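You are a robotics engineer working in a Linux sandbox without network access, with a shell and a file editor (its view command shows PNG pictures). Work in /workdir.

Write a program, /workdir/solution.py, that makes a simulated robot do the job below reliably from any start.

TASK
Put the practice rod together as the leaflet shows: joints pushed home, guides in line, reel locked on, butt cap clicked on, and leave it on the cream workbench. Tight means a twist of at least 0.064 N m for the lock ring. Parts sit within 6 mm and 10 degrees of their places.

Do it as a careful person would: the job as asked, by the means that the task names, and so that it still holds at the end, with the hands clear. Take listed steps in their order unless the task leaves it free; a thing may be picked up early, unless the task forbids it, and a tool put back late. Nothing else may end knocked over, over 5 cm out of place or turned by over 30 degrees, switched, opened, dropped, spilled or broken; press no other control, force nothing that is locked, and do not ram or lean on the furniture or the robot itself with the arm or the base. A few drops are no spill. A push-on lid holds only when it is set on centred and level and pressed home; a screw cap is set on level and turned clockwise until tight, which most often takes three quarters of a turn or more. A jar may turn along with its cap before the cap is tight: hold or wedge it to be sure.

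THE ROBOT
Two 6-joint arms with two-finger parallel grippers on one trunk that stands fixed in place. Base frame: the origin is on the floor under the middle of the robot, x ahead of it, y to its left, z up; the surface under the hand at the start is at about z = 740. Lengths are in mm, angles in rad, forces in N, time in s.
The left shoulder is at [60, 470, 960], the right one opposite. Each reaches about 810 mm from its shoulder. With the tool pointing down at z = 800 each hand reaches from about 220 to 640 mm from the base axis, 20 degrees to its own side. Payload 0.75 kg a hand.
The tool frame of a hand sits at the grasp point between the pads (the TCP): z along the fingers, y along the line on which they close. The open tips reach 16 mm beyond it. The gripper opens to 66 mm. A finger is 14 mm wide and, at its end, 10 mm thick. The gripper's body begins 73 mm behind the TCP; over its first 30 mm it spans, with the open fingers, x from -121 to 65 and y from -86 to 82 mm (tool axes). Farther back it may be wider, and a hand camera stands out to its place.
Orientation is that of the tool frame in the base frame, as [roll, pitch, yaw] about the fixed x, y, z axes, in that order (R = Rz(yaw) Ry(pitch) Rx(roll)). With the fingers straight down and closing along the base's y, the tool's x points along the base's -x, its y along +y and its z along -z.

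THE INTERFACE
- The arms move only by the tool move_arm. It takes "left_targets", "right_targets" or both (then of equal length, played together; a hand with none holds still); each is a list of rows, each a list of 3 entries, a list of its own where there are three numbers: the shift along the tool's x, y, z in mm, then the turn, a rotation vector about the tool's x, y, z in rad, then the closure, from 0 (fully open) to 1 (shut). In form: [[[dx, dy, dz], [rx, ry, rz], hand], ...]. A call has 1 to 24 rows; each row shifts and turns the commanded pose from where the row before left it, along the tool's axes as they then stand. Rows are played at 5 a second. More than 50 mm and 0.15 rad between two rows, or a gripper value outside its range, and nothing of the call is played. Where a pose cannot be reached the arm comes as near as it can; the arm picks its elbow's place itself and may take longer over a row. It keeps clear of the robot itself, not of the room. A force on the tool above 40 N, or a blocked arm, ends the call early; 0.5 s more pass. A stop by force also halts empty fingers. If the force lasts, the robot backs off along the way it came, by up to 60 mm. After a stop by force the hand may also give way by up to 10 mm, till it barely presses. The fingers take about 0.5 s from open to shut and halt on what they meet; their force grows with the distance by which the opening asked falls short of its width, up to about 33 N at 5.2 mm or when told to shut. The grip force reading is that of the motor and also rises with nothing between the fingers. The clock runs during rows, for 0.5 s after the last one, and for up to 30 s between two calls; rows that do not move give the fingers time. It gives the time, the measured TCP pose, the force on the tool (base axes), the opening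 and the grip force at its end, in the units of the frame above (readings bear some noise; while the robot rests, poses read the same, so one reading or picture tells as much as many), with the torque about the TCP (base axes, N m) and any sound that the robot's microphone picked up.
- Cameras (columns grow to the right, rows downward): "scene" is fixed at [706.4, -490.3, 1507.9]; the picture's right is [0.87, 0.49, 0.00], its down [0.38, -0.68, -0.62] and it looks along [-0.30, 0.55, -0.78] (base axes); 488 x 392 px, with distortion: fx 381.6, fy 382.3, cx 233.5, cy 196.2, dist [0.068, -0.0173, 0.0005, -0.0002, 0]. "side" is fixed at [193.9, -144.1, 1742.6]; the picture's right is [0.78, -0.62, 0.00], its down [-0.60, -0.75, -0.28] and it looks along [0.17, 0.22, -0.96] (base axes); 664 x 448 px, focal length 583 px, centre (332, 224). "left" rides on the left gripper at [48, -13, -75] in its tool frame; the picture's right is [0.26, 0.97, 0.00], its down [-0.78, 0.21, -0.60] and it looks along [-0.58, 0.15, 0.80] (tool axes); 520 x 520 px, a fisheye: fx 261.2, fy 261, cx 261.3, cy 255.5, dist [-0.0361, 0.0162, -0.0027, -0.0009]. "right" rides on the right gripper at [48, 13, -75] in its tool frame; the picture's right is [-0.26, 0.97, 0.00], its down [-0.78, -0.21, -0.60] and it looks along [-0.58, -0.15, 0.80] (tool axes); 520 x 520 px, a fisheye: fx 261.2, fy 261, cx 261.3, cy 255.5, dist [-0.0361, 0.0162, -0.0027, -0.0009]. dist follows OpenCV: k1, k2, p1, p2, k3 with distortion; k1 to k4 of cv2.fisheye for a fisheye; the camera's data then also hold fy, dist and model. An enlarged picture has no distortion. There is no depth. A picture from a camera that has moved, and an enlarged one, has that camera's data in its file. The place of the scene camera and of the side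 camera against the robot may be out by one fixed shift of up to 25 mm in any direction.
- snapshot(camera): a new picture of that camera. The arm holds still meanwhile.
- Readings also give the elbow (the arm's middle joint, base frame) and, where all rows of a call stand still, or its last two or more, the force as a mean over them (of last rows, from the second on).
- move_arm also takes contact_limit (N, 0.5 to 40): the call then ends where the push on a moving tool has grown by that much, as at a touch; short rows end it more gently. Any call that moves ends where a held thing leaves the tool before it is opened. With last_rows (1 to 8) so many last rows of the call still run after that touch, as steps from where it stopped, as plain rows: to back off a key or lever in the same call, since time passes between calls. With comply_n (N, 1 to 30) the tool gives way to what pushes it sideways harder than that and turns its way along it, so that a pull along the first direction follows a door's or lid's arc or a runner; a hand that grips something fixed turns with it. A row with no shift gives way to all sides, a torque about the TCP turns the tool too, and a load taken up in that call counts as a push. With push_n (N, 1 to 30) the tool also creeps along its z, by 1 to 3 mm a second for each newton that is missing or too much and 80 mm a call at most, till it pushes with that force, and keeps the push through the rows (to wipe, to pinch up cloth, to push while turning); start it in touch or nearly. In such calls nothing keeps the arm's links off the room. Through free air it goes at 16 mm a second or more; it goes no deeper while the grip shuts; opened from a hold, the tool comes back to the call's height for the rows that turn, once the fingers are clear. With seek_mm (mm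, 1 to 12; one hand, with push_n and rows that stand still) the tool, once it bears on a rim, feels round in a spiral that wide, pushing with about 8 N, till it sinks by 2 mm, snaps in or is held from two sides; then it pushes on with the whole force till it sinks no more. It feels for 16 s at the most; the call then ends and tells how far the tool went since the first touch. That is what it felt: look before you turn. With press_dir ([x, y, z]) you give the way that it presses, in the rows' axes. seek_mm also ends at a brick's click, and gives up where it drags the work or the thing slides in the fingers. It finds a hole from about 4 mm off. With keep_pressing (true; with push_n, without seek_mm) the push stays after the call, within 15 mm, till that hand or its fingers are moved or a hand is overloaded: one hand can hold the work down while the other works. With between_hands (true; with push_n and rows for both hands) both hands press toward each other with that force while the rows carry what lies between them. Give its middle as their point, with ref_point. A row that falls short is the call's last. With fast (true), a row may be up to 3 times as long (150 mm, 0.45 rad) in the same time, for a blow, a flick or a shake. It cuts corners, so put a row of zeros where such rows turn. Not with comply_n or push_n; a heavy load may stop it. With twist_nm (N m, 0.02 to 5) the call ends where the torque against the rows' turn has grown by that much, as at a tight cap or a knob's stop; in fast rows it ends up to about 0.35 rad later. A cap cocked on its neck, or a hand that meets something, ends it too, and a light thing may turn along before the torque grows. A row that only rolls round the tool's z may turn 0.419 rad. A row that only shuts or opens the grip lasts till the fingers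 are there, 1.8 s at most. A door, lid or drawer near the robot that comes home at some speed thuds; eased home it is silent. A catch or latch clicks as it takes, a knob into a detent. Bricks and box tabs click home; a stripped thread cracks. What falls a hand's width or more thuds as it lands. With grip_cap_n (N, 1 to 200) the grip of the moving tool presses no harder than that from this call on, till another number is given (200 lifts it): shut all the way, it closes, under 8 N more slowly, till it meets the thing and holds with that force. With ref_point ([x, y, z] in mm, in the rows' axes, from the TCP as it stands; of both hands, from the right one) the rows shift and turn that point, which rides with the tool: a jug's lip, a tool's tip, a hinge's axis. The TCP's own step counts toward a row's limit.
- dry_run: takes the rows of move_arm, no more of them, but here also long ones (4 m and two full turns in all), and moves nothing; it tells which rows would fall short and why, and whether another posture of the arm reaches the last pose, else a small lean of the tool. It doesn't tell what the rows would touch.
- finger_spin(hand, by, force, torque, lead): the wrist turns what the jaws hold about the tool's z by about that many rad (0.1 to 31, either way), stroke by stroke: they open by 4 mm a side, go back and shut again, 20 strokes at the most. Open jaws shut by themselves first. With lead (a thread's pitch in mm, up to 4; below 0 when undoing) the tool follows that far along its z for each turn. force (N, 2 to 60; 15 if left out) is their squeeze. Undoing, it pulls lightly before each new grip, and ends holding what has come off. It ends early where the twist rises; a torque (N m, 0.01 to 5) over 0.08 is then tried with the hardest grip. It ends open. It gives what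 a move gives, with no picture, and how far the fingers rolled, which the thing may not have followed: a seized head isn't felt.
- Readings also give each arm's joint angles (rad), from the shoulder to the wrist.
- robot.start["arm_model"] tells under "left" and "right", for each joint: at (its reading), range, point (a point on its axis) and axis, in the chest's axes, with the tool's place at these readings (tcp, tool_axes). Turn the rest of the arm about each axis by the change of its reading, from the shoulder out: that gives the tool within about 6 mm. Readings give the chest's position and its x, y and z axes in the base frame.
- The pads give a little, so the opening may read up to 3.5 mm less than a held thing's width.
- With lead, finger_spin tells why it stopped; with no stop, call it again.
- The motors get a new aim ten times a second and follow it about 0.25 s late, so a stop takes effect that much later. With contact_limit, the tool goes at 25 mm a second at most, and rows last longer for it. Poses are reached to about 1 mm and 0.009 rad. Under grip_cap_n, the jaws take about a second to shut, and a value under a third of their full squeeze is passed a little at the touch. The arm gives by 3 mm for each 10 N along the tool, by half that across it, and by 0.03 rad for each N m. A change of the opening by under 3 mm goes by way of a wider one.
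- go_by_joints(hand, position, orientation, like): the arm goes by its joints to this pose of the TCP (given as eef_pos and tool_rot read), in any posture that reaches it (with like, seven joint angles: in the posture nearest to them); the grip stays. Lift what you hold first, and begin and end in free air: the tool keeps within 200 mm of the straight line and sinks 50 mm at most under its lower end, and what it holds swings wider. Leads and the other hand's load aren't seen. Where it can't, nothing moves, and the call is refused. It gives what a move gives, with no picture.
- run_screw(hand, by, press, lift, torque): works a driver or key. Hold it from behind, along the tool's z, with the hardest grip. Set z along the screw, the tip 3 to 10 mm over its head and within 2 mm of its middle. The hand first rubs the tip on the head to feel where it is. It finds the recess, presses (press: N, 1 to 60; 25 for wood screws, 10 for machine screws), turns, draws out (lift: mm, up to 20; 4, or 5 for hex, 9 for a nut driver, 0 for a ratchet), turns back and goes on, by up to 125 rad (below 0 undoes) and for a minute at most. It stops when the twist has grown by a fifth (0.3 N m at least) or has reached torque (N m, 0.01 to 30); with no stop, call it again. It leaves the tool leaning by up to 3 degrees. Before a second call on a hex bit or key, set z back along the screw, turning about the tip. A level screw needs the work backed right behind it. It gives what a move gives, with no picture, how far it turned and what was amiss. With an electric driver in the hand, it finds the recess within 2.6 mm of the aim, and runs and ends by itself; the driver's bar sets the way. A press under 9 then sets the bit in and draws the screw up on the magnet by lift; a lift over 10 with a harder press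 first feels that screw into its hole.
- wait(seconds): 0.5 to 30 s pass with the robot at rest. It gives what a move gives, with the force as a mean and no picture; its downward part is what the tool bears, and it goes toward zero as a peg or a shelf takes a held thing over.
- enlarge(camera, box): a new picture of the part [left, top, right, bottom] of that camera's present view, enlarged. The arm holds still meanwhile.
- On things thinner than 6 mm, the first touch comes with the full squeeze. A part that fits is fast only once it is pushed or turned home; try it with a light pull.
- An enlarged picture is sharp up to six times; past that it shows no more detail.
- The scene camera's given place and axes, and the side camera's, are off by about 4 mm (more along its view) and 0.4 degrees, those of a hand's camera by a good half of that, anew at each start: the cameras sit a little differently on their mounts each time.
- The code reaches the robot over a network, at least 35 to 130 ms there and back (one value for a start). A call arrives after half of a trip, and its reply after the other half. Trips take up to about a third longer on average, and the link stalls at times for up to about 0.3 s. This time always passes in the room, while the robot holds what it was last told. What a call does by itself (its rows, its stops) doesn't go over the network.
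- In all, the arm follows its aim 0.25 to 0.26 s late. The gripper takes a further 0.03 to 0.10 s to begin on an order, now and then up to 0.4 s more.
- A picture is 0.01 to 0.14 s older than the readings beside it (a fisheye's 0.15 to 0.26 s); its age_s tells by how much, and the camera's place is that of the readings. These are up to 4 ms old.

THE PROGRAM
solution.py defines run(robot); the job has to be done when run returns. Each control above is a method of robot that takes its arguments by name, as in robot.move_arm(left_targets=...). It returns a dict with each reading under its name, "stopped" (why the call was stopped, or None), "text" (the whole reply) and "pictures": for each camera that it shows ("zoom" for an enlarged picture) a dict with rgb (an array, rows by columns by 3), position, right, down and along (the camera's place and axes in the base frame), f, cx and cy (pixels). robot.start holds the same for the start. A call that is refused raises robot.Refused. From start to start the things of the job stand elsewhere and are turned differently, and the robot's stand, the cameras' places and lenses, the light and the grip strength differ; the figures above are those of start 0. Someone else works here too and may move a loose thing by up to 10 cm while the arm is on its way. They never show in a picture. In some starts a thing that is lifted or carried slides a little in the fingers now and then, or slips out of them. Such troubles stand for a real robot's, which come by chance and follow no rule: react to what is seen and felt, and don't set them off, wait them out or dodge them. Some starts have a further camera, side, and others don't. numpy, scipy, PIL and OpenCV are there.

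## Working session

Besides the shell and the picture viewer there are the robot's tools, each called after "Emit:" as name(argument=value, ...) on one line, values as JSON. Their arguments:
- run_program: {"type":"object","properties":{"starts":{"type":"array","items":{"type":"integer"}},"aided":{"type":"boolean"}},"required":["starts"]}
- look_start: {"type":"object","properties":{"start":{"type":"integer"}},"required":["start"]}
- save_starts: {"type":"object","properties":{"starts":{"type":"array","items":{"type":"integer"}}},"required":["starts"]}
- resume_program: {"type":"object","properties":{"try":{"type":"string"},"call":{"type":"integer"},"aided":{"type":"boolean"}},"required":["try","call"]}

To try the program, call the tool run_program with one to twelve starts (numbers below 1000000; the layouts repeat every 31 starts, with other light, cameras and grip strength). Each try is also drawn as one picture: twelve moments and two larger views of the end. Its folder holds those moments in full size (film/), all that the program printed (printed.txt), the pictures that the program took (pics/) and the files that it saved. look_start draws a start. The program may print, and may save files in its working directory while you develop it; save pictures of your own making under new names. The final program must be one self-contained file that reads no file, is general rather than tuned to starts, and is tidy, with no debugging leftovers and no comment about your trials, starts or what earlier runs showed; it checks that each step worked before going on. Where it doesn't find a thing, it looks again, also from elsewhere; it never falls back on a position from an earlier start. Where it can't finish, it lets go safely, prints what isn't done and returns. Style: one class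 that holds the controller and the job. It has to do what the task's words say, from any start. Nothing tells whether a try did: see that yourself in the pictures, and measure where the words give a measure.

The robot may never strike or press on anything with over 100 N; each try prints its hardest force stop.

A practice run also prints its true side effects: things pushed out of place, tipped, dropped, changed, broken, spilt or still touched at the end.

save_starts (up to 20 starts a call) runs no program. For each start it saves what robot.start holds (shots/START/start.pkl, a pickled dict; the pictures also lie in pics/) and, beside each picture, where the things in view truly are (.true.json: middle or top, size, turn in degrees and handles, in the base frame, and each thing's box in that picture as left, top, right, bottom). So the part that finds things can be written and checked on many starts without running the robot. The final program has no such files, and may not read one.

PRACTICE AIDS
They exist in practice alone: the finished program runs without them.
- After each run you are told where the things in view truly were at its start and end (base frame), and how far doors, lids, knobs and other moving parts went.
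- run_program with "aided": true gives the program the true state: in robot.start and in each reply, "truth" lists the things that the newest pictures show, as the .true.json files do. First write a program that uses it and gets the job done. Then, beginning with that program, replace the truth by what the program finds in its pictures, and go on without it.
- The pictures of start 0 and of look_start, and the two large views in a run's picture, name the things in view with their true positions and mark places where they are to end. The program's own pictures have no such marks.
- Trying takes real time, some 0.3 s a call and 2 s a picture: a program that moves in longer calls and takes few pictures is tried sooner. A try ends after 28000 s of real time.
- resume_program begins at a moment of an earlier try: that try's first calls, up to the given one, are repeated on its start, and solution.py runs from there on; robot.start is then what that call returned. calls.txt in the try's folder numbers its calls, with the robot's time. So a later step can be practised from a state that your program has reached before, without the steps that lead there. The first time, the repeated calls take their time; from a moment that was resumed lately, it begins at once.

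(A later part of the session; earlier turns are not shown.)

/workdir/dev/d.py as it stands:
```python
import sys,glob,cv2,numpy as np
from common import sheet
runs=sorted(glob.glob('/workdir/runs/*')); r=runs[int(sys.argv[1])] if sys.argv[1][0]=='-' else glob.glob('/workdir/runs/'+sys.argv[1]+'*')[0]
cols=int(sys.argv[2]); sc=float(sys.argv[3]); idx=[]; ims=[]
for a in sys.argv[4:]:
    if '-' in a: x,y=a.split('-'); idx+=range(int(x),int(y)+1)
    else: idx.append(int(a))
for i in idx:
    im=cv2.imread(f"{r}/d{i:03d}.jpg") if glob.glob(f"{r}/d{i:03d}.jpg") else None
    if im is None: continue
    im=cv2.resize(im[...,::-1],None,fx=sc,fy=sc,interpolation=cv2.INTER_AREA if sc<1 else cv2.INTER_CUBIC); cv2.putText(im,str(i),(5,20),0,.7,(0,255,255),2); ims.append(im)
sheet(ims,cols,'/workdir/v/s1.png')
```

Emit:
run_program(starts=[1,3,4,5,6,7,8,9,10,11,12,13])

```text
start 1: the program ran to its end; ended at 310 s after 119 calls; force stops 0; side effects: none; picture: runs/050_start1/film.png
truly, at the start (base frame, mm): cream workbench top [525.0, -70.0, 740.0], turned -90.0 degrees; red-banded rod section middle [364.0, 159.0, 764.0], turned -66.0 degrees; yellow-banded rod section middle [307.0, 135.0, 764.0], turned 109.0 degrees; green-banded rod section middle [427.0, 181.0, 765.0], turned -69.0 degrees; blue-banded rod section middle [336.0, 146.0, 758.0], turned 21.0 degrees; white-banded rod section middle [406.0, 173.0, 766.0], turned 112.0 degrees; cork-gripped butt section middle [541.0, -200.0, 766.0], turned -87.0 degrees; small fly reel middle [359.0, -87.0, 758.0], turned 171.0 degrees; lock ring middle [482.0, -82.0, 748.0], turned 64.0 degrees; butt cap middle [562.0, 14.0, 750.0], turned 9.0 degrees; blue small fly reel spool middle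 [354.0, -91.0, 775.0], turned to 0.0 degrees (shut 0.0, open 360.0); blue small fly reel drag knob middle [353.0, -89.0, 743.0], turned to 0.0 degrees (shut 0.0, open 300.0); section rest middle [367.0, 158.0, 754.0], turned -69.0 degrees; grip rest middle [540.0, -190.0, 752.0], turned -87.0 degrees; leaflet middle [705.0, -82.0, 873.0], turned -92.0 degrees
truly, at the end (base frame, mm): cream workbench top [525.0, -70.0, 740.0], turned -90.0 degrees; red-banded rod section middle [435.0, 426.0, 745.0], turned -142.0 degrees; yellow-banded rod section middle [307.0, 135.0, 764.0], turned 109.0 degrees; green-banded rod section middle [427.0, 181.0, 765.0], turned -69.0 degrees; blue-banded rod section middle [336.0, 146.0, 758.0], turned 21.0 degrees; white-banded rod section middle [406.0, 173.0, 766.0], turned 112.0 degrees; cork-gripped butt section middle [541.0, -200.0, 766.0], turned -87.0 degrees; small fly reel middle [359.0, -87.0, 758.0], turned 171.0 degrees; lock ring middle [482.0, -82.0, 748.0], turned 64.0 degrees; butt cap middle [417.0, -7.0, 750.0], turned -43.0 degrees
truly, parts that move: blue small fly reel spool turns from 0 (shut) to 360 (open) degrees: 0 at the start, 0 to 0 on the way, 0 at the end; blue small fly reel drag knob turns from 0 (shut) to 300 (open) degrees: 0 at the start, 0 to 0 on the way, 0 at the end
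red pick failures 1 None held {'left': 'red', 'right': None}

start 3: the program ran to its end; ended at 307 s after 104 calls; force stops 0; side effects: none; picture: runs/050_start3/film.png
truly, at the start (base frame, mm): cream workbench top [575.0, 30.0, 740.0], turned -90.0 degrees; red-banded rod section middle [509.0, 208.0, 764.0], turned -78.0 degrees; yellow-banded rod section middle [449.0, 196.0, 764.0], turned 97.0 degrees; green-banded rod section middle [575.0, 216.0, 765.0], turned -81.0 degrees; blue-banded rod section middle [479.0, 201.0, 758.0], turned 9.0 degrees; white-banded rod section middle [554.0, 213.0, 766.0], turned 100.0 degrees; cork-gripped butt section middle [576.0, -197.0, 766.0], turned -85.0 degrees; small fly reel middle [407.0, 23.0, 758.0], turned 171.0 degrees; lock ring middle [469.0, -116.0, 748.0], turned -176.0 degrees; butt cap middle [473.0, -227.0, 750.0], turned -73.0 degrees; blue small fly reel spool middle [402.0, 19.0, 775.0], turned to 0.0 degrees (shut 0.0, open 360.0); section rest middle [512.0, 206.0, 754.0], turned -81.0 degrees; grip rest middle [575.0, -187.0, 752.0], turned -86.0 degrees; leaflet middle [755.0, 12.0, 873.0], turned -83.0 degrees
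truly, at the end (base frame, mm): cream workbench top [575.0, 30.0, 740.0], turned -90.0 degrees; red-banded rod section middle [444.0, 449.0, 745.0], turned 156.0 degrees; yellow-banded rod section middle [449.0, 196.0, 764.0], turned 97.0 degrees; green-banded rod section middle [575.0, 216.0, 765.0], turned -81.0 degrees; blue-banded rod section middle [479.0, 201.0, 758.0], turned 9.0 degrees; white-banded rod section middle [554.0, 213.0, 766.0], turned 100.0 degrees; cork-gripped butt section middle [576.0, -197.0, 766.0], turned -85.0 degrees; small fly reel middle [407.0, 23.0, 758.0], turned 171.0 degrees; lock ring middle [469.0, -116.0, 748.0], turned -176.0 degrees; butt cap middle [473.0, -227.0, 750.0], turned -73.0 degrees
truly, parts that move: blue small fly reel spool turns from 0 (shut) to 360 (open) degrees: 0 at the start, 0 to 0 on the way, 0 at the end; blue small fly reel drag knob turns from 0 (shut) to 300 (open) degrees: 0 at the start, 0 to 0 on the way, 0 at the end
red hand_over failures 1 None held {'left': 'red', 'right': None}

start 4: the program ran to its end; ended at 358 s after 141 calls; force stops 0; side effects: none; picture: runs/050_start4/film.png
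truly, at the start (base frame, mm): cream workbench top [525.0, 30.0, 740.0], turned -90.0 degrees; red-banded rod section middle [401.0, 310.0, 764.0], turned -95.0 degrees; yellow-banded rod section middle [340.0, 316.0, 764.0], turned 80.0 degrees; green-banded rod section middle [467.0, 298.0, 765.0], turned -98.0 degrees; blue-banded rod section middle [370.0, 312.0, 758.0], turned -8.0 degrees; white-banded rod section middle [445.0, 301.0, 766.0], turned 83.0 degrees; cork-gripped butt section middle [551.0, -153.0, 766.0], turned -94.0 degrees; small fly reel middle [382.0, -2.0, 758.0], turned -177.0 degrees; lock ring middle [411.0, -102.0, 748.0], turned -175.0 degrees; butt cap middle [335.0, -197.0, 750.0], turned 73.0 degrees; blue small fly reel spool middle [378.0, -7.0, 775.0], turned to 0.0 degrees (shut 0.0, open 360.0); blue small fly reel drag knob middle [377.0, -6.0, 743.0], turned to 0.0 degrees (shut 0.0, open 300.0); section rest middle [404.0, 307.0, 754.0], turned -98.0 degrees; grip rest middle [552.0, -143.0, 752.0], turned -94.0 degrees
truly, at the end (base frame, mm): cream workbench top [525.0, 30.0, 740.0], turned -90.0 degrees; red-banded rod section middle [463.0, -319.0, 745.0], turned 25.0 degrees; yellow-banded rod section middle [378.0, 505.0, 746.0], turned -59.0 degrees; green-banded rod section middle [467.0, 298.0, 765.0], turned -99.0 degrees; blue-banded rod section middle [370.0, 312.0, 758.0], turned -8.0 degrees; white-banded rod section middle [445.0, 301.0, 766.0], turned 83.0 degrees; cork-gripped butt section middle [551.0, -153.0, 766.0], turned -94.0 degrees; small fly reel middle [382.0, -2.0, 758.0], turned -177.0 degrees; lock ring middle [411.0, -102.0, 748.0], turned -175.0 degrees; butt cap middle [335.0,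 -197.0, 750.0], turned 73.0 degrees
truly, parts that move: blue small fly reel spool turns from 0 (shut) to 360 (open) degrees: 0 at the start, 0 to 0 on the way, 0 at the end; blue small fly reel drag knob turns from 0 (shut) to 300 (open) degrees: 0 at the start, 0 to 0 on the way, 0 at the end
yellow pick failures 1 None held {'left': 'yellow', 'right': 'red'}

start 5: the program ran to its end; ended at 400 s after 151 calls; force stops 0; side effects: none; picture: runs/050_start5/film.png
truly, at the start (base frame, mm): cream workbench top [675.0, -20.0, 740.0], turned -90.0 degrees; red-banded rod section middle [539.0, 255.0, 764.0], turned -79.0 degrees; yellow-banded rod section middle [479.0, 244.0, 764.0], turned 97.0 degrees; green-banded rod section middle [605.0, 262.0, 765.0], turned -82.0 degrees; blue-banded rod section middle [509.0, 248.0, 758.0], turned 8.0 degrees; white-banded rod section middle [583.0, 259.0, 766.0], turned 100.0 degrees; cork-gripped butt section middle [687.0, -274.0, 766.0], turned -74.0 degrees; small fly reel middle [588.0, -67.0, 758.0], turned 130.0 degrees; lock ring middle [452.0, -265.0, 748.0], turned -102.0 degrees; butt cap middle [469.0, -72.0, 750.0], turned 49.0 degrees; section rest middle [542.0, 253.0, 754.0], turned -82.0 degrees; blue small fly reel spool middle [581.0, -67.0, 775.0], turned to 0.0 degrees (shut 0.0, open 360.0)
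truly, at the end (base frame, mm): cream workbench top [675.0, -20.0, 740.0], turned -90.0 degrees; red-banded rod section middle [421.0, -31.0, 745.0], turned -14.0 degrees; yellow-banded rod section middle [507.0, 472.0, 746.0], turned -113.0 degrees; green-banded rod section middle [605.0, 262.0, 765.0], turned -82.0 degrees; blue-banded rod section middle [509.0, 248.0, 758.0], turned 8.0 degrees; white-banded rod section middle [583.0, 259.0, 766.0], turned 100.0 degrees; cork-gripped butt section middle [687.0, -274.0, 766.0], turned -74.0 degrees; small fly reel middle [588.0, -67.0, 758.0], turned 130.0 degrees; lock ring middle [452.0, -265.0, 748.0], turned -102.0 degrees; butt cap middle [469.0, -72.0, 750.0], turned 49.0 degrees
truly, parts that move: blue small fly reel spool turns from 0 (shut) to 360 (open) degrees: 0 at the start, 0 to 0 on the way, 0 at the end; blue small fly reel drag knob turns from 0 (shut) to 300 (open) degrees: 0 at the start, 0 to 0 on the way, 0 at the end
yellow approach failures 1 None held {'left': 'yellow', 'right': 'red'}

start 6: the program ran to its end; ended at 508 s after 192 calls; force stops 0; side effects: none; picture: runs/050_start6/film.png
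truly, at the start (base frame, mm): cream workbench top [575.0, 30.0, 740.0], turned -90.0 degrees; red-banded rod section middle [515.0, 300.0, 764.0], turned -59.0 degrees; yellow-banded rod section middle [462.0, 269.0, 764.0], turned 117.0 degrees; green-banded rod section middle [575.0, 329.0, 765.0], turned -62.0 degrees; blue-banded rod section middle [489.0, 283.0, 758.0], turned 28.0 degrees; white-banded rod section middle [555.0, 319.0, 766.0], turned 119.0 degrees; cork-gripped butt section middle [631.0, -178.0, 766.0], turned -81.0 degrees; small fly reel middle [499.0, 80.0, 758.0], turned 118.0 degrees; lock ring middle [345.0, -57.0, 748.0], turned -178.0 degrees; butt cap middle [485.0, -271.0, 750.0], turned -134.0 degrees; blue small fly reel spool middle [492.0, 82.0, 775.0], turned to 0.0 degrees (shut 0.0, open 360.0); section rest middle [519.0, 299.0, 754.0], turned -62.0 degrees; grip rest middle [629.0, -167.0, 752.0], turned -81.0 degrees
truly, at the end (base frame, mm): cream workbench top [575.0, 30.0, 740.0], turned -90.0 degrees; red-banded rod section middle [466.0, -58.0, 745.0], turned 23.0 degrees; yellow-banded rod section middle [395.0, 106.0, 746.0], turned 23.0 degrees; green-banded rod section middle [575.0, 329.0, 765.0], turned -62.0 degrees; blue-banded rod section middle [489.0, 283.0, 758.0], turned 28.0 degrees; white-banded rod section middle [555.0, 319.0, 766.0], turned 119.0 degrees; cork-gripped butt section middle [631.0, -178.0, 766.0], turned -81.0 degrees; small fly reel middle [312.0, 16.0, 758.0], turned 11.0 degrees; lock ring middle [341.0, -57.0, 748.0], turned 175.0 degrees; butt cap middle [485.0, -271.0, 750.0], turned -134.0 degrees
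truly, parts that move: blue small fly reel spool turns from 0 (shut) to 360 (open) degrees: 0 at the start, 0 to 0 on the way, 0 at the end; blue small fly reel drag knob turns from 0 (shut) to 300 (open) degrees: 0 at the start, 0 to 0 on the way, 0 at the end; blue small fly reel spool turns from 0 (shut) to 360 (open) degrees: -0 at the start, -0 to -0 on the way, -0 at the end; blue small fly reel drag knob turns from 0 (shut) to 300 (open) degrees: 2 at the start, 2 to 2 on the way, 2 at the end; blue small fly reel spool turns from 0 (shut) to 360 (open) degrees: -0.1 at the start, -0.1 to -0.1 on the way, -0.1 at the end; blue small fly reel drag knob turns from 0 (shut) to 300 (open) degrees: 2 at the start, 2 to 2 on the way, 2 at the end; blue small fly reel spool turns from 0 (shut) to 360 (open) degrees: -0.1 at the start, -0.1 to -0.1 on the way, -0.1 at the end; blue small fly reel drag knob turns from 0 (shut) to 300 (open) degrees: 2 at the start, 2 to 2 on the way, 2 at the end
yellow hand_over failures 1 None held {'left': 'yellow', 'right': None}

start 7: the program ran to its end; ended at 556 s after 236 calls; force stops 0; side effects: none; picture: runs/050_start7/film.png
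truly, at the start (base frame, mm): cream workbench top [575.0, -70.0, 740.0], turned -90.0 degrees; red-banded rod section middle [503.0, 182.0, 764.0], turned -86.0 degrees; yellow-banded rod section middle [442.0, 178.0, 764.0], turned 90.0 degrees; green-banded rod section middle [570.0, 181.0, 765.0], turned -89.0 degrees; blue-banded rod section middle [472.0, 179.0, 758.0], turned 1.0 degrees; white-banded rod section middle [548.0, 180.0, 766.0], turned 92.0 degrees; cork-gripped butt section middle [543.0, -327.0, 766.0], turned -93.0 degrees; small fly reel middle [563.0, -94.0, 758.0], turned 141.0 degrees; lock ring middle [410.0, 5.0, 748.0], turned -56.0 degrees; butt cap middle [405.0, -79.0, 750.0], turned -59.0 degrees; blue small fly reel spool middle [556.0, -96.0, 775.0], turned to 0.0 degrees (shut 0.0, open 360.0); section rest middle [506.0, 180.0, 754.0], turned -89.0 degrees; grip rest middle [543.0, -317.0, 752.0], turned -93.0 degrees; leaflet middle [797.0, -59.0, 873.0], turned -94.0 degrees
truly, at the end (base frame, mm): cream workbench top [575.0, -70.0, 740.0], turned -90.0 degrees; red-banded rod section middle [340.0, -156.0, 746.0], turned 5.0 degrees; yellow-banded rod section middle [323.0, 21.0, 747.0], turned 5.0 degrees; green-banded rod section middle [584.0, -47.0, 748.0], turned 67.0 degrees; blue-banded rod section middle [473.0, 178.0, 758.0], turned 1.0 degrees; white-banded rod section middle [549.0, 180.0, 766.0], turned 93.0 degrees; cork-gripped butt section middle [543.0, -327.0, 766.0], turned -93.0 degrees; small fly reel middle [547.0, -93.0, 758.0], turned 144.0 degrees; lock ring middle [410.0, 5.0, 748.0], turned -56.0 degrees; butt cap middle [405.0, -79.0, 750.0], turned -59.0 degrees
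truly, parts that move: blue small fly reel spool turns from 0 (shut) to 360 (open) degrees: 0 at the start, 0 to 0 on the way, 0 at the end; blue small fly reel drag knob turns from 0 (shut) to 300 (open) degrees: 0 at the start, 0 to 0 on the way, 0 at the end; blue small fly reel spool turns from 0 (shut) to 360 (open) degrees: 4.9 at the start, 4.9 to 5 on the way, 5 at the end; blue small fly reel drag knob turns from 0 (shut) to 300 (open) degrees: 0 at the start, 0 to 0 on the way, 0 at the end; blue small fly reel spool turns from 0 (shut) to 360 (open) degrees: 3.9 at the start, 3.9 to 3.9 on the way, 3.9 at the end; blue small fly reel drag knob turns from 0 (shut) to 300 (open) degrees: 0 at the start, 0 to 0 on the way, 0 at the end; blue small fly reel spool turns from 0 (shut) to 360 (open) degrees: 3.9 at the start, 3.9 to 3.9 on the way, 3.9 at the end; blue small fly reel spool turns from 0 (shut) to 360 (open) degrees: 10.6 at the start, 10.6 to 10.6 on the way, 10.6 at the end
green approach failures 5 the right hand missed the green part held {'left': 'yellow', 'right': None}

start 8: the program ran to its end; ended at 309 s after 122 calls; force stops 0; side effects: none; picture: runs/050_start8/film.png
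truly, at the start (base frame, mm): cream workbench top [575.0, -70.0, 740.0], turned -90.0 degrees; red-banded rod section middle [475.0, 183.0, 764.0], turned -87.0 degrees; yellow-banded rod section middle [414.0, 180.0, 764.0], turned 89.0 degrees; green-banded rod section middle [542.0, 181.0, 765.0], turned -90.0 degrees; blue-banded rod section middle [444.0, 180.0, 758.0], turned 1.0 degrees; white-banded rod section middle [520.0, 181.0, 766.0], turned 92.0 degrees; cork-gripped butt section middle [592.0, -268.0, 766.0], turned -88.0 degrees; small fly reel middle [571.0, -34.0, 758.0], turned 155.0 degrees; lock ring middle [425.0, -175.0, 748.0], turned -107.0 degrees; butt cap middle [386.0, -334.0, 750.0], turned 74.0 degrees; section rest middle [478.0, 181.0, 754.0], turned -89.0 degrees; blue small fly reel spool middle [564.0, -37.0, 775.0], turned to 0.0 degrees (shut 0.0, open 360.0); grip rest middle [592.0, -258.0, 752.0], turned -88.0 degrees; leaflet middle [744.0, -24.0, 873.0], turned -93.0 degrees
truly, at the end (base frame, mm): cream workbench top [575.0, -70.0, 740.0], turned -90.0 degrees; red-banded rod section middle [475.0, 183.0, 764.0], turned -87.0 degrees; yellow-banded rod section middle [414.0, 180.0, 764.0], turned 89.0 degrees; green-banded rod section middle [542.0, 181.0, 765.0], turned -90.0 degrees; blue-banded rod section middle [444.0, 180.0, 758.0], turned 1.0 degrees; white-banded rod section middle [520.0, 181.0, 766.0], turned 92.0 degrees; cork-gripped butt section middle [610.0, -254.0, 764.0], turned -19.0 degrees; small fly reel middle [571.0, -34.0, 758.0], turned 155.0 degrees; lock ring middle [425.0, -175.0, 748.0], turned -107.0 degrees; butt cap middle [386.0, -334.0, 750.0], turned 74.0 degrees
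truly, parts that move: blue small fly reel spool turns from 0 (shut) to 360 (open) degrees: 0 at the start, 0 to 0 on the way, 0 at the end; blue small fly reel drag knob turns from 0 (shut) to 300 (open) degrees: 0 at the start, 0 to 0 on the way, 0 at the end
butt pick failures 5 the right hand missed the butt part held {'left': None, 'right': None}

start 9: the program ran to its end; ended at 279 s after 91 calls; force stops 0; side effects: none; picture: runs/050_start9/film.png
truly, at the start (base frame, mm): cream workbench top [525.0, -20.0, 740.0], turned -90.0 degrees; red-banded rod section middle [434.0, 248.0, 764.0], turned -56.0 degrees; yellow-banded rod section middle [383.0, 214.0, 764.0], turned 120.0 degrees; green-banded rod section middle [492.0, 280.0, 765.0], turned -59.0 degrees; blue-banded rod section middle [409.0, 230.0, 758.0], turned 31.0 degrees; white-banded rod section middle [473.0, 269.0, 766.0], turned 122.0 degrees; cork-gripped butt section middle [542.0, -161.0, 766.0], turned -91.0 degrees; small fly reel middle [435.0, -76.0, 758.0], turned 163.0 degrees; lock ring middle [497.0, 70.0, 748.0], turned 126.0 degrees; butt cap middle [425.0, 19.0, 750.0], turned -77.0 degrees; blue small fly reel spool middle [429.0, -79.0, 775.0], turned to 0.0 degrees (shut 0.0, open 360.0); section rest middle [438.0, 247.0, 754.0], turned -59.0 degrees; grip rest middle [542.0, -151.0, 752.0], turned -91.0 degrees; leaflet middle [721.0, -3.0, 873.0], turned -94.0 degrees
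truly, at the end (base frame, mm): cream workbench top [525.0, -20.0, 740.0], turned -90.0 degrees; red-banded rod section middle [434.0, 248.0, 764.0], turned -56.0 degrees; yellow-banded rod section middle [383.0, 214.0, 764.0], turned 120.0 degrees; green-banded rod section middle [492.0, 280.0, 765.0], turned -59.0 degrees; blue-banded rod section middle [409.0, 230.0, 758.0], turned 31.0 degrees; white-banded rod section middle [473.0, 269.0, 766.0], turned 122.0 degrees; cork-gripped butt section middle [347.0, -308.0, 753.0], turned -173.0 degrees; small fly reel middle [435.0, -76.0, 758.0], turned 163.0 degrees; lock ring middle [497.0, 70.0, 748.0], turned 126.0 degrees; butt cap middle [425.0, 19.0, 750.0], turned -77.0 degrees
truly, parts that move: blue small fly reel spool turns from 0 (shut) to 360 (open) degrees: 0 at the start, 0 to 0 on the way, 0 at the end; blue small fly reel drag knob turns from 0 (shut) to 300 (open) degrees: 0 at the start, 0 to 0 on the way, 0 at the end
butt pick failures 1 None held {'left': None, 'right': 'butt'}

start 10: the program ran to its end; ended at 268 s after 113 calls; force stops 0; side effects: none; picture: runs/050_start10/film.png
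truly, at the start (base frame, mm): cream workbench top [525.0, -20.0, 740.0], turned -90.0 degrees; red-banded rod section middle [448.0, 268.0, 764.0], turned -109.0 degrees; yellow-banded rod section middle [390.0, 289.0, 764.0], turned 67.0 degrees; green-banded rod section middle [509.0, 242.0, 765.0], turned -112.0 degrees; blue-banded rod section middle [418.0, 278.0, 758.0], turned -22.0 degrees; white-banded rod section middle [489.0, 250.0, 766.0], turned 70.0 degrees; cork-gripped butt section middle [498.0, -258.0, 766.0], turned -91.0 degrees; small fly reel middle [317.0, 57.0, 758.0], turned 143.0 degrees; lock ring middle [404.0, 100.0, 748.0], turned 85.0 degrees; butt cap middle [285.0, -316.0, 750.0], turned -80.0 degrees; blue small fly reel spool middle [310.0, 55.0, 775.0], turned to 0.0 degrees (shut 0.0, open 360.0); section rest middle [450.0, 265.0, 754.0], turned -112.0 degrees; grip rest middle [499.0, -248.0, 752.0], turned -91.0 degrees; leaflet middle [720.0, 88.0, 873.0], turned -95.0 degrees
truly, at the end (base frame, mm): cream workbench top [525.0, -20.0, 740.0], turned -90.0 degrees; red-banded rod section middle [448.0, 268.0, 764.0], turned -109.0 degrees; yellow-banded rod section middle [390.0, 289.0, 764.0], turned 67.0 degrees; green-banded rod section middle [509.0, 242.0, 765.0], turned -112.0 degrees; blue-banded rod section middle [418.0, 278.0, 758.0], turned -22.0 degrees; white-banded rod section middle [489.0, 250.0, 766.0], turned 70.0 degrees; cork-gripped butt section middle [498.0, -258.0, 766.0], turned -91.0 degrees; small fly reel middle [383.0, -32.0, 758.0], turned 148.0 degrees; lock ring middle [404.0, 100.0, 748.0], turned 85.0 degrees; butt cap middle [285.0, -316.0, 750.0], turned -80.0 degrees
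truly, parts that move: blue small fly reel spool turns from 0 (shut) to 360 (open) degrees: 0 at the start, 0 to 0 on the way, 0 at the end; blue small fly reel drag knob turns from 0 (shut) to 300 (open) degrees: 0 at the start, 0 to 0 on the way, 0 at the end; blue small fly reel spool turns from 0 (shut) to 360 (open) degrees: -0 at the start, -0 to -0 on the way, -0 at the end; blue small fly reel drag knob turns from 0 (shut) to 300 (open) degrees: -0 at the start, -0 to -0 on the way, -0 at the end; blue small fly reel spool turns from 0 (shut) to 360 (open) degrees: -0 at the start, -0 to -0 on the way, -0 at the end; blue small fly reel drag knob turns from 0 (shut) to 300 (open) degrees: 0 at the start, 0 to 0 on the way, 0 at the end; blue small fly reel spool turns from 0 (shut) to 360 (open) degrees: -0 at the start, -0 to -0 on the way, -0 at the end; blue small fly reel drag knob turns from 0 (shut) to 300 (open) degrees: 0 at the start, 0 to 0 on the way, 0 at the end
reel pick failures 1 None held {'left': None, 'right': 'reel'}

start 11: the program ran to its end; ended at 272 s after 94 calls; force stops 0; side effects: none; picture: runs/050_start11/film.png
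truly, at the start (base frame, mm): cream workbench top [575.0, 30.0, 740.0], turned -90.0 degrees; red-banded rod section middle [474.0, 169.0, 764.0], turned -74.0 degrees; yellow-banded rod section middle [415.0, 152.0, 764.0], turned 102.0 degrees; green-banded rod section middle [540.0, 182.0, 765.0], turned -77.0 degrees; blue-banded rod section middle [445.0, 159.0, 758.0], turned 13.0 degrees; white-banded rod section middle [518.0, 177.0, 766.0], turned 104.0 degrees; cork-gripped butt section middle [585.0, -180.0, 766.0], turned -90.0 degrees; small fly reel middle [446.0, -6.0, 758.0], turned 146.0 degrees; lock ring middle [480.0, -94.0, 748.0], turned 178.0 degrees; butt cap middle [521.0, -318.0, 750.0], turned 134.0 degrees; section rest middle [478.0, 167.0, 754.0], turned -77.0 degrees; blue small fly reel spool middle [440.0, -8.0, 775.0], turned to 0.0 degrees (shut 0.0, open 360.0); leaflet middle [758.0, 88.0, 873.0], turned -81.0 degrees; grip rest middle [585.0, -170.0, 752.0], turned -90.0 degrees
truly, at the end (base frame, mm): cream workbench top [575.0, 30.0, 740.0], turned -90.0 degrees; red-banded rod section middle [474.0, 169.0, 764.0], turned -74.0 degrees; yellow-banded rod section middle [415.0, 152.0, 764.0], turned 102.0 degrees; green-banded rod section middle [540.0, 182.0, 765.0], turned -77.0 degrees; blue-banded rod section middle [445.0, 159.0, 758.0], turned 13.0 degrees; white-banded rod section middle [518.0, 177.0, 766.0], turned 104.0 degrees; cork-gripped butt section middle [585.0, -180.0, 766.0], turned -90.0 degrees; small fly reel middle [416.0, -449.0, 758.0], turned 39.0 degrees; lock ring middle [480.0, -94.0, 748.0], turned 178.0 degrees; butt cap middle [521.0, -318.0, 750.0], turned 134.0 degrees
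truly, parts that move: blue small fly reel spool turns from 0 (shut) to 360 (open) degrees: 0 at the start, 0 to 0 on the way, 0 at the end; blue small fly reel drag knob turns from 0 (shut) to 300 (open) degrees: 0 at the start, 0 to 0 on the way, 0 at the end; blue small fly reel spool turns from 0 (shut) to 360 (open) degrees: -0 at the start, -0 to -0 on the way, -0 at the end; blue small fly reel drag knob turns from 0 (shut) to 300 (open) degrees: 0 at the start, 0 to 0 on the way, 0 at the end; blue small fly reel spool turns from 0 (shut) to 360 (open) degrees: -0 at the start, -0 to -0 on the way, -0 at the end; blue small fly reel drag knob turns from 0 (shut) to 300 (open) degrees: 0 at the start, 0 to 0 on the way, 0 at the end; blue small fly reel spool turns from 0 (shut) to 360 (open) degrees: 0 at the start, 0 to 0 on the way, 0 at the end; blue small fly reel drag knob turns from 0 (shut) to 300 (open) degrees: 0 at the start, 0 to 0 on the way, 0 at the end
reel pick failures 1 None held {'left': None, 'right': 'reel'}

start 12: the program ran to its end; ended at 266 s after 105 calls; force stops 0; side effects: none; picture: runs/050_start12/film.png
truly, at the start (base frame, mm): cream workbench top [625.0, 80.0, 740.0], turned -90.0 degrees; red-banded rod section middle [485.0, 232.0, 764.0], turned -99.0 degrees; yellow-banded rod section middle [424.0, 243.0, 764.0], turned 76.0 degrees; green-banded rod section middle [549.0, 215.0, 765.0], turned -103.0 degrees; blue-banded rod section middle [454.0, 236.0, 758.0], turned -12.0 degrees; white-banded rod section middle [528.0, 220.0, 766.0], turned 79.0 degrees; cork-gripped butt section middle [630.0, -56.0, 766.0], turned -92.0 degrees; small fly reel middle [460.0, 52.0, 758.0],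 turned 140.0 degrees; lock ring middle [578.0, 67.0, 748.0], turned 80.0 degrees; butt cap middle [565.0, -17.0, 750.0], turned -61.0 degrees; section rest middle [487.0, 229.0, 754.0], turned -102.0 degrees; blue small fly reel spool middle [453.0, 50.0, 775.0], turned to 0.0 degrees (shut 0.0, open 360.0)
truly, at the end (base frame, mm): cream workbench top [625.0, 80.0, 740.0], turned -90.0 degrees; red-banded rod section middle [485.0, 232.0, 764.0], turned -99.0 degrees; yellow-banded rod section middle [424.0, 243.0, 764.0], turned 76.0 degrees; green-banded rod section middle [549.0, 215.0, 765.0], turned -103.0 degrees; blue-banded rod section middle [454.0, 236.0, 758.0], turned -12.0 degrees; white-banded rod section middle [528.0, 220.0, 766.0], turned 79.0 degrees; cork-gripped butt section middle [630.0, -56.0, 766.0], turned -92.0 degrees; small fly reel middle [460.0, 52.0, 758.0], turned 140.0 degrees; lock ring middle [375.0, -85.0, 748.0], turned 39.0 degrees; butt cap middle [565.0, -17.0, 750.0], turned -61.0 degrees
truly, parts that move: blue small fly reel spool turns from 0 (shut) to 360 (open) degrees: 0 at the start, 0 to 0 on the way, 0 at the end; blue small fly reel drag knob turns from 0 (shut) to 300 (open) degrees: 0 at the start, 0 to 0 on the way, 0 at the end
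ring pick failures 2 None held {'left': 'ring', 'right': None}

start 13: the program ran to its end; ended at 265 s after 88 calls; force stops 0; side effects: none; picture: runs/050_start13/film.png
truly, at the start (base frame, mm): cream workbench top [625.0, 30.0, 740.0], turned -90.0 degrees; red-banded rod section middle [528.0, 255.0, 764.0], turned -70.0 degrees; yellow-banded rod section middle [470.0, 235.0, 764.0], turned 105.0 degrees; green-banded rod section middle [593.0, 272.0, 765.0], turned -73.0 degrees; blue-banded rod section middle [499.0, 244.0, 758.0], turned 17.0 degrees; white-banded rod section middle [572.0, 266.0, 766.0], turned 108.0 degrees; cork-gripped butt section middle [640.0, -106.0, 766.0], turned -93.0 degrees; small fly reel middle [488.0, 7.0, 758.0], turned 145.0 degrees; lock ring middle [440.0, -178.0, 748.0], turned 22.0 degrees; butt cap middle [517.0, -123.0, 750.0], turned -65.0 degrees; blue small fly reel spool middle [481.0, 6.0, 775.0], turned to 0.0 degrees (shut 0.0, open 360.0); section rest middle [532.0, 254.0, 754.0], turned -73.0 degrees; grip rest middle [641.0, -96.0, 752.0], turned -93.0 degrees
truly, at the end (base frame, mm): cream workbench top [625.0, 30.0, 740.0], turned -90.0 degrees; red-banded rod section middle [528.0, 255.0, 764.0], turned -70.0 degrees; yellow-banded rod section middle [470.0, 235.0, 764.0], turned 105.0 degrees; green-banded rod section middle [593.0, 272.0, 765.0], turned -73.0 degrees; blue-banded rod section middle [499.0, 244.0, 758.0], turned 17.0 degrees; white-banded rod section middle [572.0, 266.0, 766.0], turned 108.0 degrees; cork-gripped butt section middle [640.0, -106.0, 766.0], turned -93.0 degrees; small fly reel middle [488.0, 7.0, 758.0], turned 145.0 degrees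; lock ring middle [440.0, -178.0, 748.0], turned 22.0 degrees; butt cap middle [343.0, -76.0, 750.0], turned 16.0 degrees
truly, parts that move: blue small fly reel spool turns from 0 (shut) to 360 (open) degrees: 0 at the start, 0 to 0 on the way, 0 at the end; blue small fly reel drag knob turns from 0 (shut) to 300 (open) degrees: 0 at the start, 0 to 0 on the way, 0 at the end
cap pick failures 1 None held {'left': None, 'right': 'cap'}
```

```bash
cd /workdir; for s in 7 8; do echo == $s; sed -n '/INJECT/,$p' runs/050_start$s/log.txt | grep -vE "residual|travel|stage|band" | cut -c1-165 | head -64; done; grep SETB runs/050_start12/log.txt | cut -c1-150
```

```text
== 7
 345.9  INJECT left green approach [454.19   3.31 965.47]
 348.8  SOUND thud ['heard: thud']
 350.4  SETBACK 1 the green part has slipped in the left hand check_hold < approach < join < step < attempt
 350.4 [51] hold right yellow 1.01 0.12 60 at [155.98  -0.14   1.1 ] off [-0.22 -0.57  0.93] dir [0.97 0.01 0.23] g 156.24 w 4.50
 359.8 [52] lookout left [392.6   26.33 986.09]
 359.8 [53] spot left green 0.88 [ 681.18 -100.36  735.13] green 1.14 0.84
 359.8  OVER left yellow 78.00 336.00
 372.7 [54] hold right yellow 1.05 0.34 58 at [156.05  -0.41   0.16] off [ 0.   -0.44 -0.01] dir [ 0.97 -0.    0.23] g 156.46 w 4.50
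 380.8 [55] see left yellow 1.02 0.56 213 [-2.32 -2.42 -0.03 -0.1   0.63  0.4 ]
 383.8 [56] see left yellow 1.00 0.50 210 [ 0.17  1.05  0.89  0.82 -0.97 -0.87]
 386.6     before closing [80.26 -0.28  0.08] g -22.15
 392.4 [57] hold left yellow 1.02 0.52 105 at [79.57  0.49  2.16] off [ 0.27 -0.4  -2.16] dir [-0.99 -0.01 -0.12] g -23.18 w 2.80
 392.4  PICK right green [ 681.18 -100.36  735.13] cost 133.25 z [ 0.52  0.29 -0.8 ]
 401.5 [58] see right green 1.09 0.66 178 [-8.52  6.41  9.   -3.3   4.19 -0.28]
 404.1 [59] see right green 1.05 0.70 129 [ 0.07 -0.05  0.01 -0.01  0.02  0.  ]
 404.1     off [ -5.75  -1.75 -32.25]
 406.0 [60] see right green 1.10 0.73 147 [ 0.02 -0.01 -0.52  0.04  0.11 -0.04]
 406.0     off [ -0.16  -0.01 -33.13]
 408.3     lower 28.82 16.20
 409.6     before closing [ 49.6    3.15 -33.56] g -31.88
 411.2  SETBACK 2 the right hand missed the green part take < pick < step < attempt
 415.1 [61] hold left yellow 1.01 0.52 105 at [79.6   0.65  2.4 ] off [ 0.33 -0.39 -2.43] dir [-0.99 -0.01 -0.13] g -24.36 w 2.80
 420.9 [62] lookout right [ 513.63 -175.27  980.85]
 420.9 [63] spot right green 0.78 [671.2  -94.17 742.98] green 1.02 0.63
 420.9  PICK right green [671.2  -94.17 742.98] cost 101.28 z [ 0.49  0.22 -0.84]
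 429.1 [64] see right green 1.07 0.66 184 [ 0.59 -1.8   1.44  0.37  1.28  1.19]
 431.7 [65] see right green 1.08 0.76 205 [-0.16  0.89 -0.2  -0.23  0.51 -0.06]
 431.7     off [ -0.03  -0.8  -22.26]
 434.1     lower 15.42 12.80
 435.3     before closing [57.45 -2.77 19.75] g 156.76
 436.9  SETBACK 3 the right hand missed the green part take < pick < step < attempt
 440.4 [66] hold left yellow 1.01 0.52 106 at [79.66  0.87  2.92] off [ 0.43 -0.48 -2.98] dir [-0.99 -0.01 -0.14] g -25.70 w 2.80
 446.1 [67] lookout right [ 526.31 -153.46  981.46]
 446.1 [68] spot right green 0.85 [668.49 -92.42 742.31] green 1.11 0.70
 446.1  PICK right green [668.49 -92.42 742.31] cost 110.56 z [ 0.49  0.22 -0.84]
 454.6 [69] see right green 1.11 0.66 182 [ 0.99 -0.62  2.23 -0.29  1.06  0.92]
 457.2 [70] see right green 1.10 0.77 205 [ 0.8  -0.88 -1.38 -0.03  0.97  0.18]
 457.2     off [  0.56  -1.37 -24.  ]
 459.6     lower 16.40 11.60
 460.9     before closing [ 58.8  -19.12   9.3 ] g -152.24
 462.5  SETBACK 4 the right hand missed the green part take < pick < step < attempt
 465.9 [71] hold left yellow 1.02 0.53 107 at [79.7   0.83  2.74] off [ 0.4  -0.48 -2.79] dir [-0.99 -0.01 -0.14] g -26.68 w 2.80
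 471.7 [72] lookout right [ 517.73 -177.66  982.93]
 471.7 [73] spot right green 0.87 [669.31 -89.7  742.73] green 1.10 0.71
 471.7  PICK right green [669.31 -89.7  742.73] cost 111.79 z [ 0.49  0.21 -0.84]
 480.1 [74] see right green 1.10 0.68 182 [ 1.61 -1.78  2.15  1.01  1.15  1.22]
 482.8 [75] see right green 1.11 0.76 205 [-0.08  0.69 -1.31  0.16  0.3   0.17]
 482.8     off [  0.6    0.19 -23.67]
 485.2     lower 16.52 11.40
 486.4     before closing [56.57 -5.32 21.04] g 163.97
 488.0  SETBACK 5 the right hand missed the green part take < pick < step < attempt
 491.5 [76] hold left yellow 1.03 0.53 106 at [79.8   0.67  2.29] off [ 0.32 -0.45 -2.32] dir [-0.99 -0.01 -0.14] g -27.08 w 2.80
 491.5  free place (-115, array([320., -79., 753.]), array([-0.08,  1.  ])) 120
 511.8 [77] hold left yellow 1.04 0.70 107 at [80.8   0.81  2.25] off [ 0.33 -0.33 -2.34] dir [-0.99 -0.01 -0.14] g -27.82 w 2.90
 515.9 [78] hold left yellow 1.08 0.68 103 at [81.55  0.11  0.07] off [ 0.01  0.06 -0.11] dir [-0.99 -0.01 -0.13] g -28.34 w 2.90
 519.6     lower 17.12 -0.30
 520.8     lower 13.61 0.10
 522.1     lower 12.98 1.00
 523.3     lower 12.98 5.60
 524.5     lower 11.92 9.30
 525.8  down left p [316.03   5.09 761.35] lag [ -3.84 -22.71  12.03 -10.36 -13.22   7.81] F [3.1, -3.3, 0.0] w 3.00 27.10  
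 525.8 [79] hold left yellow 1.05 0.66 104 at [82.05 -0.6  -2.  ] off [-0.22  0.43  2.03] dir [-0.99 -0.   -0.11] g -28.65 w 3.00
 530.7 [80] see left yellow 0.99 0.52 133 [ 5.83  0.01 -8.96  1.41 -0.45  0.29]
== 8
 178.4  INJECT right butt pick [ 578.2  -200.99  850.49]
 181.7  SETBACK 1 the butt part has slipped in the right hand pick < simple < attempt
 186.3 [33] lookout right [ 525.06 -298.63 1010.38]
 186.3 [34] spot right butt 0.81 [ 571.01 -128.89  763.69] butt 1.06 0.59
 186.3  PICK right butt [ 571.01 -128.89  763.69] cost 0.00 z [-0.02  0.33 -0.94]
 195.9 [35] see right butt 1.01 0.63 244 [ 0.68 -0.84  0.24 -0.3   0.09 -0.3 ]
 195.9     hood 0.09 -2.47
 199.5 [36] see right butt 1.03 0.76 276 [-0.1  -0.44 -0.27 -0.09  0.43 -0.01]
 199.5     off [  0.7   -2.   -21.83]
 202.0     lower 0.24 -0.80
 202.0     before closing [65.41  0.32  1.02] g 89.21
 206.3  SOUND thud ['heard: thud']
 206.3  SETBACK 2 the butt part has slipped in the right hand pick < simple < attempt
 211.1 [37] lookout right [ 542.03 -303.37 1010.83]
 211.1 [38] spot right butt 0.78 [ 565.93 -112.8   746.62] butt 0.61 0.33
 211.1 [39] spot right butt 0.69 [ 564.1  -376.68  757.58] butt 0.57 0.52
 211.1 [40] spot right butt 0.66 [ 562.61 -374.82  759.98] butt 0.77 0.36
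 211.1  PICK right butt [ 562.61 -374.82  759.98] cost 10.00 z [ 0.05 -0.38 -0.92]
 231.7 [41] see right butt 0.67 0.33 218 [ 8.31 23.    0.04 -4.27  0.68 -0.49]
 231.7  SETBACK 3 the butt part is not where it was see < pick < simple < attempt
 238.1 [42] lookout right [ 535.95 -332.79 1011.32]
 238.1 [43] spot right butt 0.77 [ 645.21 -122.9   772.09] butt 1.06 0.61
 238.1  PICK right butt [ 645.21 -122.9   772.09] cost 0.00 z [ 0.12  0.35 -0.93]
 248.2 [44] see right butt 1.04 0.55 236 [ 0.66 -0.71  0.77  0.46  1.06  0.01]
 248.2     hood 0.16 -56.71
 251.8 [45] see right butt 1.05 0.63 268 [-0.13  0.04  0.01  0.16  0.59  0.11]
 251.8     off [ -0.05  -2.52 -23.56]
 254.2     lower 20.87 12.40
 255.4     before closing [ 61.49  11.8  -18.02] g 41.55
 256.9  SETBACK 4 the right hand missed the butt part take < pick < simple < attempt
 266.4 [46] lookout right [ 543.44 -141.37 1007.34]
 266.4 [47] spot right butt 0.81 [ 643.14 -122.44  761.65] butt 1.03 0.61
 266.4  PICK right butt [ 643.14 -122.44  761.65] cost 0.00 z [ 0.09  0.3  -0.95]
 277.8 [48] see right butt 1.05 0.58 235 [ 0.41  1.58  1.57  0.11 -0.07  0.03]
 277.8     hood 0.14 -22.19
 281.7 [49] see right butt 1.04 0.64 267 [ 0.78 -1.49 -0.6  -0.03  0.56 -0.23]
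 281.7     off [  0.59  -3.62 -23.63]
 284.2     lower 18.53 10.90
 285.4     before closing [ 62.36  10.55 -16.56] g 39.82
 287.0  SETBACK 5 the right hand missed the butt part take < pick < simple < attempt
 176.9  SETBACK 1 the ring part has slipped in the left hand pick < simple < attempt
 185.4  SETBACK 2 the ring part is not where it was see < pick < simple < attempt
```

```bash
cd /workdir; awk '{c=$0; sub(/.*clock: /,"",c); split(c,a," "); if (a[1]>=172 && a[1]<=208) print}' runs/050_start8/texts.txt | cut -c1-230; sed -n '165,176p' runs/050_start8/log.txt | head -0; awk '$1>160 && $1<180' runs/050_start8/log.txt | cut -c1-200; ls runs/050_start8/pics | wc -l; ls runs/050_start8/ | head -80 | tr '\n' ' '; cd dev; python3 d.py 050_start8 3 0.8 36 37 43 45 46 49
```

```text
65 move_arm {} clock: 174.1 | right joints allow a turn about the tool's z of: [1.222, -4.712]
66 move_arm {} clock: 175.7 | right joints allow a turn about the tool's z of: [1.222, -4.712]
67 move_arm {} clock: 177.0 | right joints allow a turn about the tool's z of: [1.222, -4.712]
68 move_arm {} clock: 178.4 | right joints allow a turn about the tool's z of: [1.222, -4.712]
69 move_arm {} clock: 180.2 | right joints allow a turn about the tool's z of: [1.222, -4.712]
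70 move_arm {} clock: 181.7 | right joints allow a turn about the tool's z of: [1.222, -4.712]
71 move_arm {} clock: 186.3 | right joints allow a turn about the tool's z of: [3.142, -2.967]
74 move_arm {} clock: 195.9 | right joints allow a turn about the tool's z of: [1.222, -4.712]
77 move_arm {} clock: 199.5 | right joints allow a turn about the tool's z of: [1.396, -4.712]
79 move_arm {} clock: 202.0 | right joints allow a turn about the tool's z of: [1.396, -4.712]
80 move_arm {} clock: 203.6 | right joints allow a turn about the tool's z of: [1.396, -4.712]
81 move_arm {} clock: 205.0 | right joints allow a turn about the tool's z of: [1.222, -4.712]
82 move_arm {} clock: 206.3 | right joints allow a turn about the tool's z of: [1.222, -4.712] | heard: thud
 160.3     residual right [ 0.72 -0.75 -0.15 -0.73 -0.32 -0.28]
 160.3 [28] lookout right [ 453.34 -297.7  1020.15]
 160.3 [29] spot right cap 0.99 [ 376.76 -335.22  738.41] cap 1.17 0.92
 160.3     dark cap 0.21
 160.3  PICK right butt [ 575.24 -132.46  762.54] cost 0.00 z [-0.01  0.33 -0.94]
 160.3  travel right 2 [522.  78. 559.  20.]
 165.9     residual right [ 2.09 -4.58  1.69 -0.42 -0.34 -0.39]
 165.9 [30] see right butt 0.98 0.63 248 [ 2.29  2.63  1.1  -0.21 -0.2  -0.33]
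 165.9     hood 0.12 2.47
 169.5 [31] see right butt 1.01 0.74 277 [ 0.24 -0.25 -0.45 -0.11  0.33 -0.01]
 169.5     off [  3.25  -2.33 -19.2 ]
 171.6 [32] see right butt 1.02 0.76 274 [-0.21 -0.03  0.14  0.    0.06 -0.03]
 171.6     off [ -0.4   -3.7  -22.27]
 174.1     lower 1.04 1.40
 174.1     before closing [64.93  1.18  0.49] g 87.54
 178.4  INJECT right butt pick [ 578.2  -200.99  850.49]
122
calls.txt d001.jpg d001.pkl d002.jpg d002.pkl d003.jpg d003.pkl d004.jpg d004.pkl d005.jpg d005.pkl d006.jpg d006.pkl d007.jpg d007.pkl d008.jpg d008.pkl d009.jpg d009.pkl d010.jpg d010.pkl d011.jpg d011.pkl d012.jpg d012.pkl d013.jpg d013.pkl d014.jpg d014.pkl d015.jpg d015.pkl d016.jpg d016.pkl d017.jpg d017.pkl d018.jpg d018.pkl d019.jpg d019.pkl d020.jpg d020.pkl d021.jpg d021.pkl d022.jpg d022.pkl d023.jpg d023.pkl d024.jpg d024.pkl d025.jpg d025.pkl d026.jpg d026.pkl d027.jpg d027.pkl d028.jpg d028.pkl d029.jpg d029.pkl d030.jpg d030.pkl d031.jpg d031.pkl d032.jpg d032.pkl d033.jpg d033.pkl d034.jpg d034.pkl d035.jpg d035.pkl d036.jpg d036.pkl d037.jpg d037.pkl d038.jpg d038.pkl d039.jpg d039.pkl d040.jpg 
```

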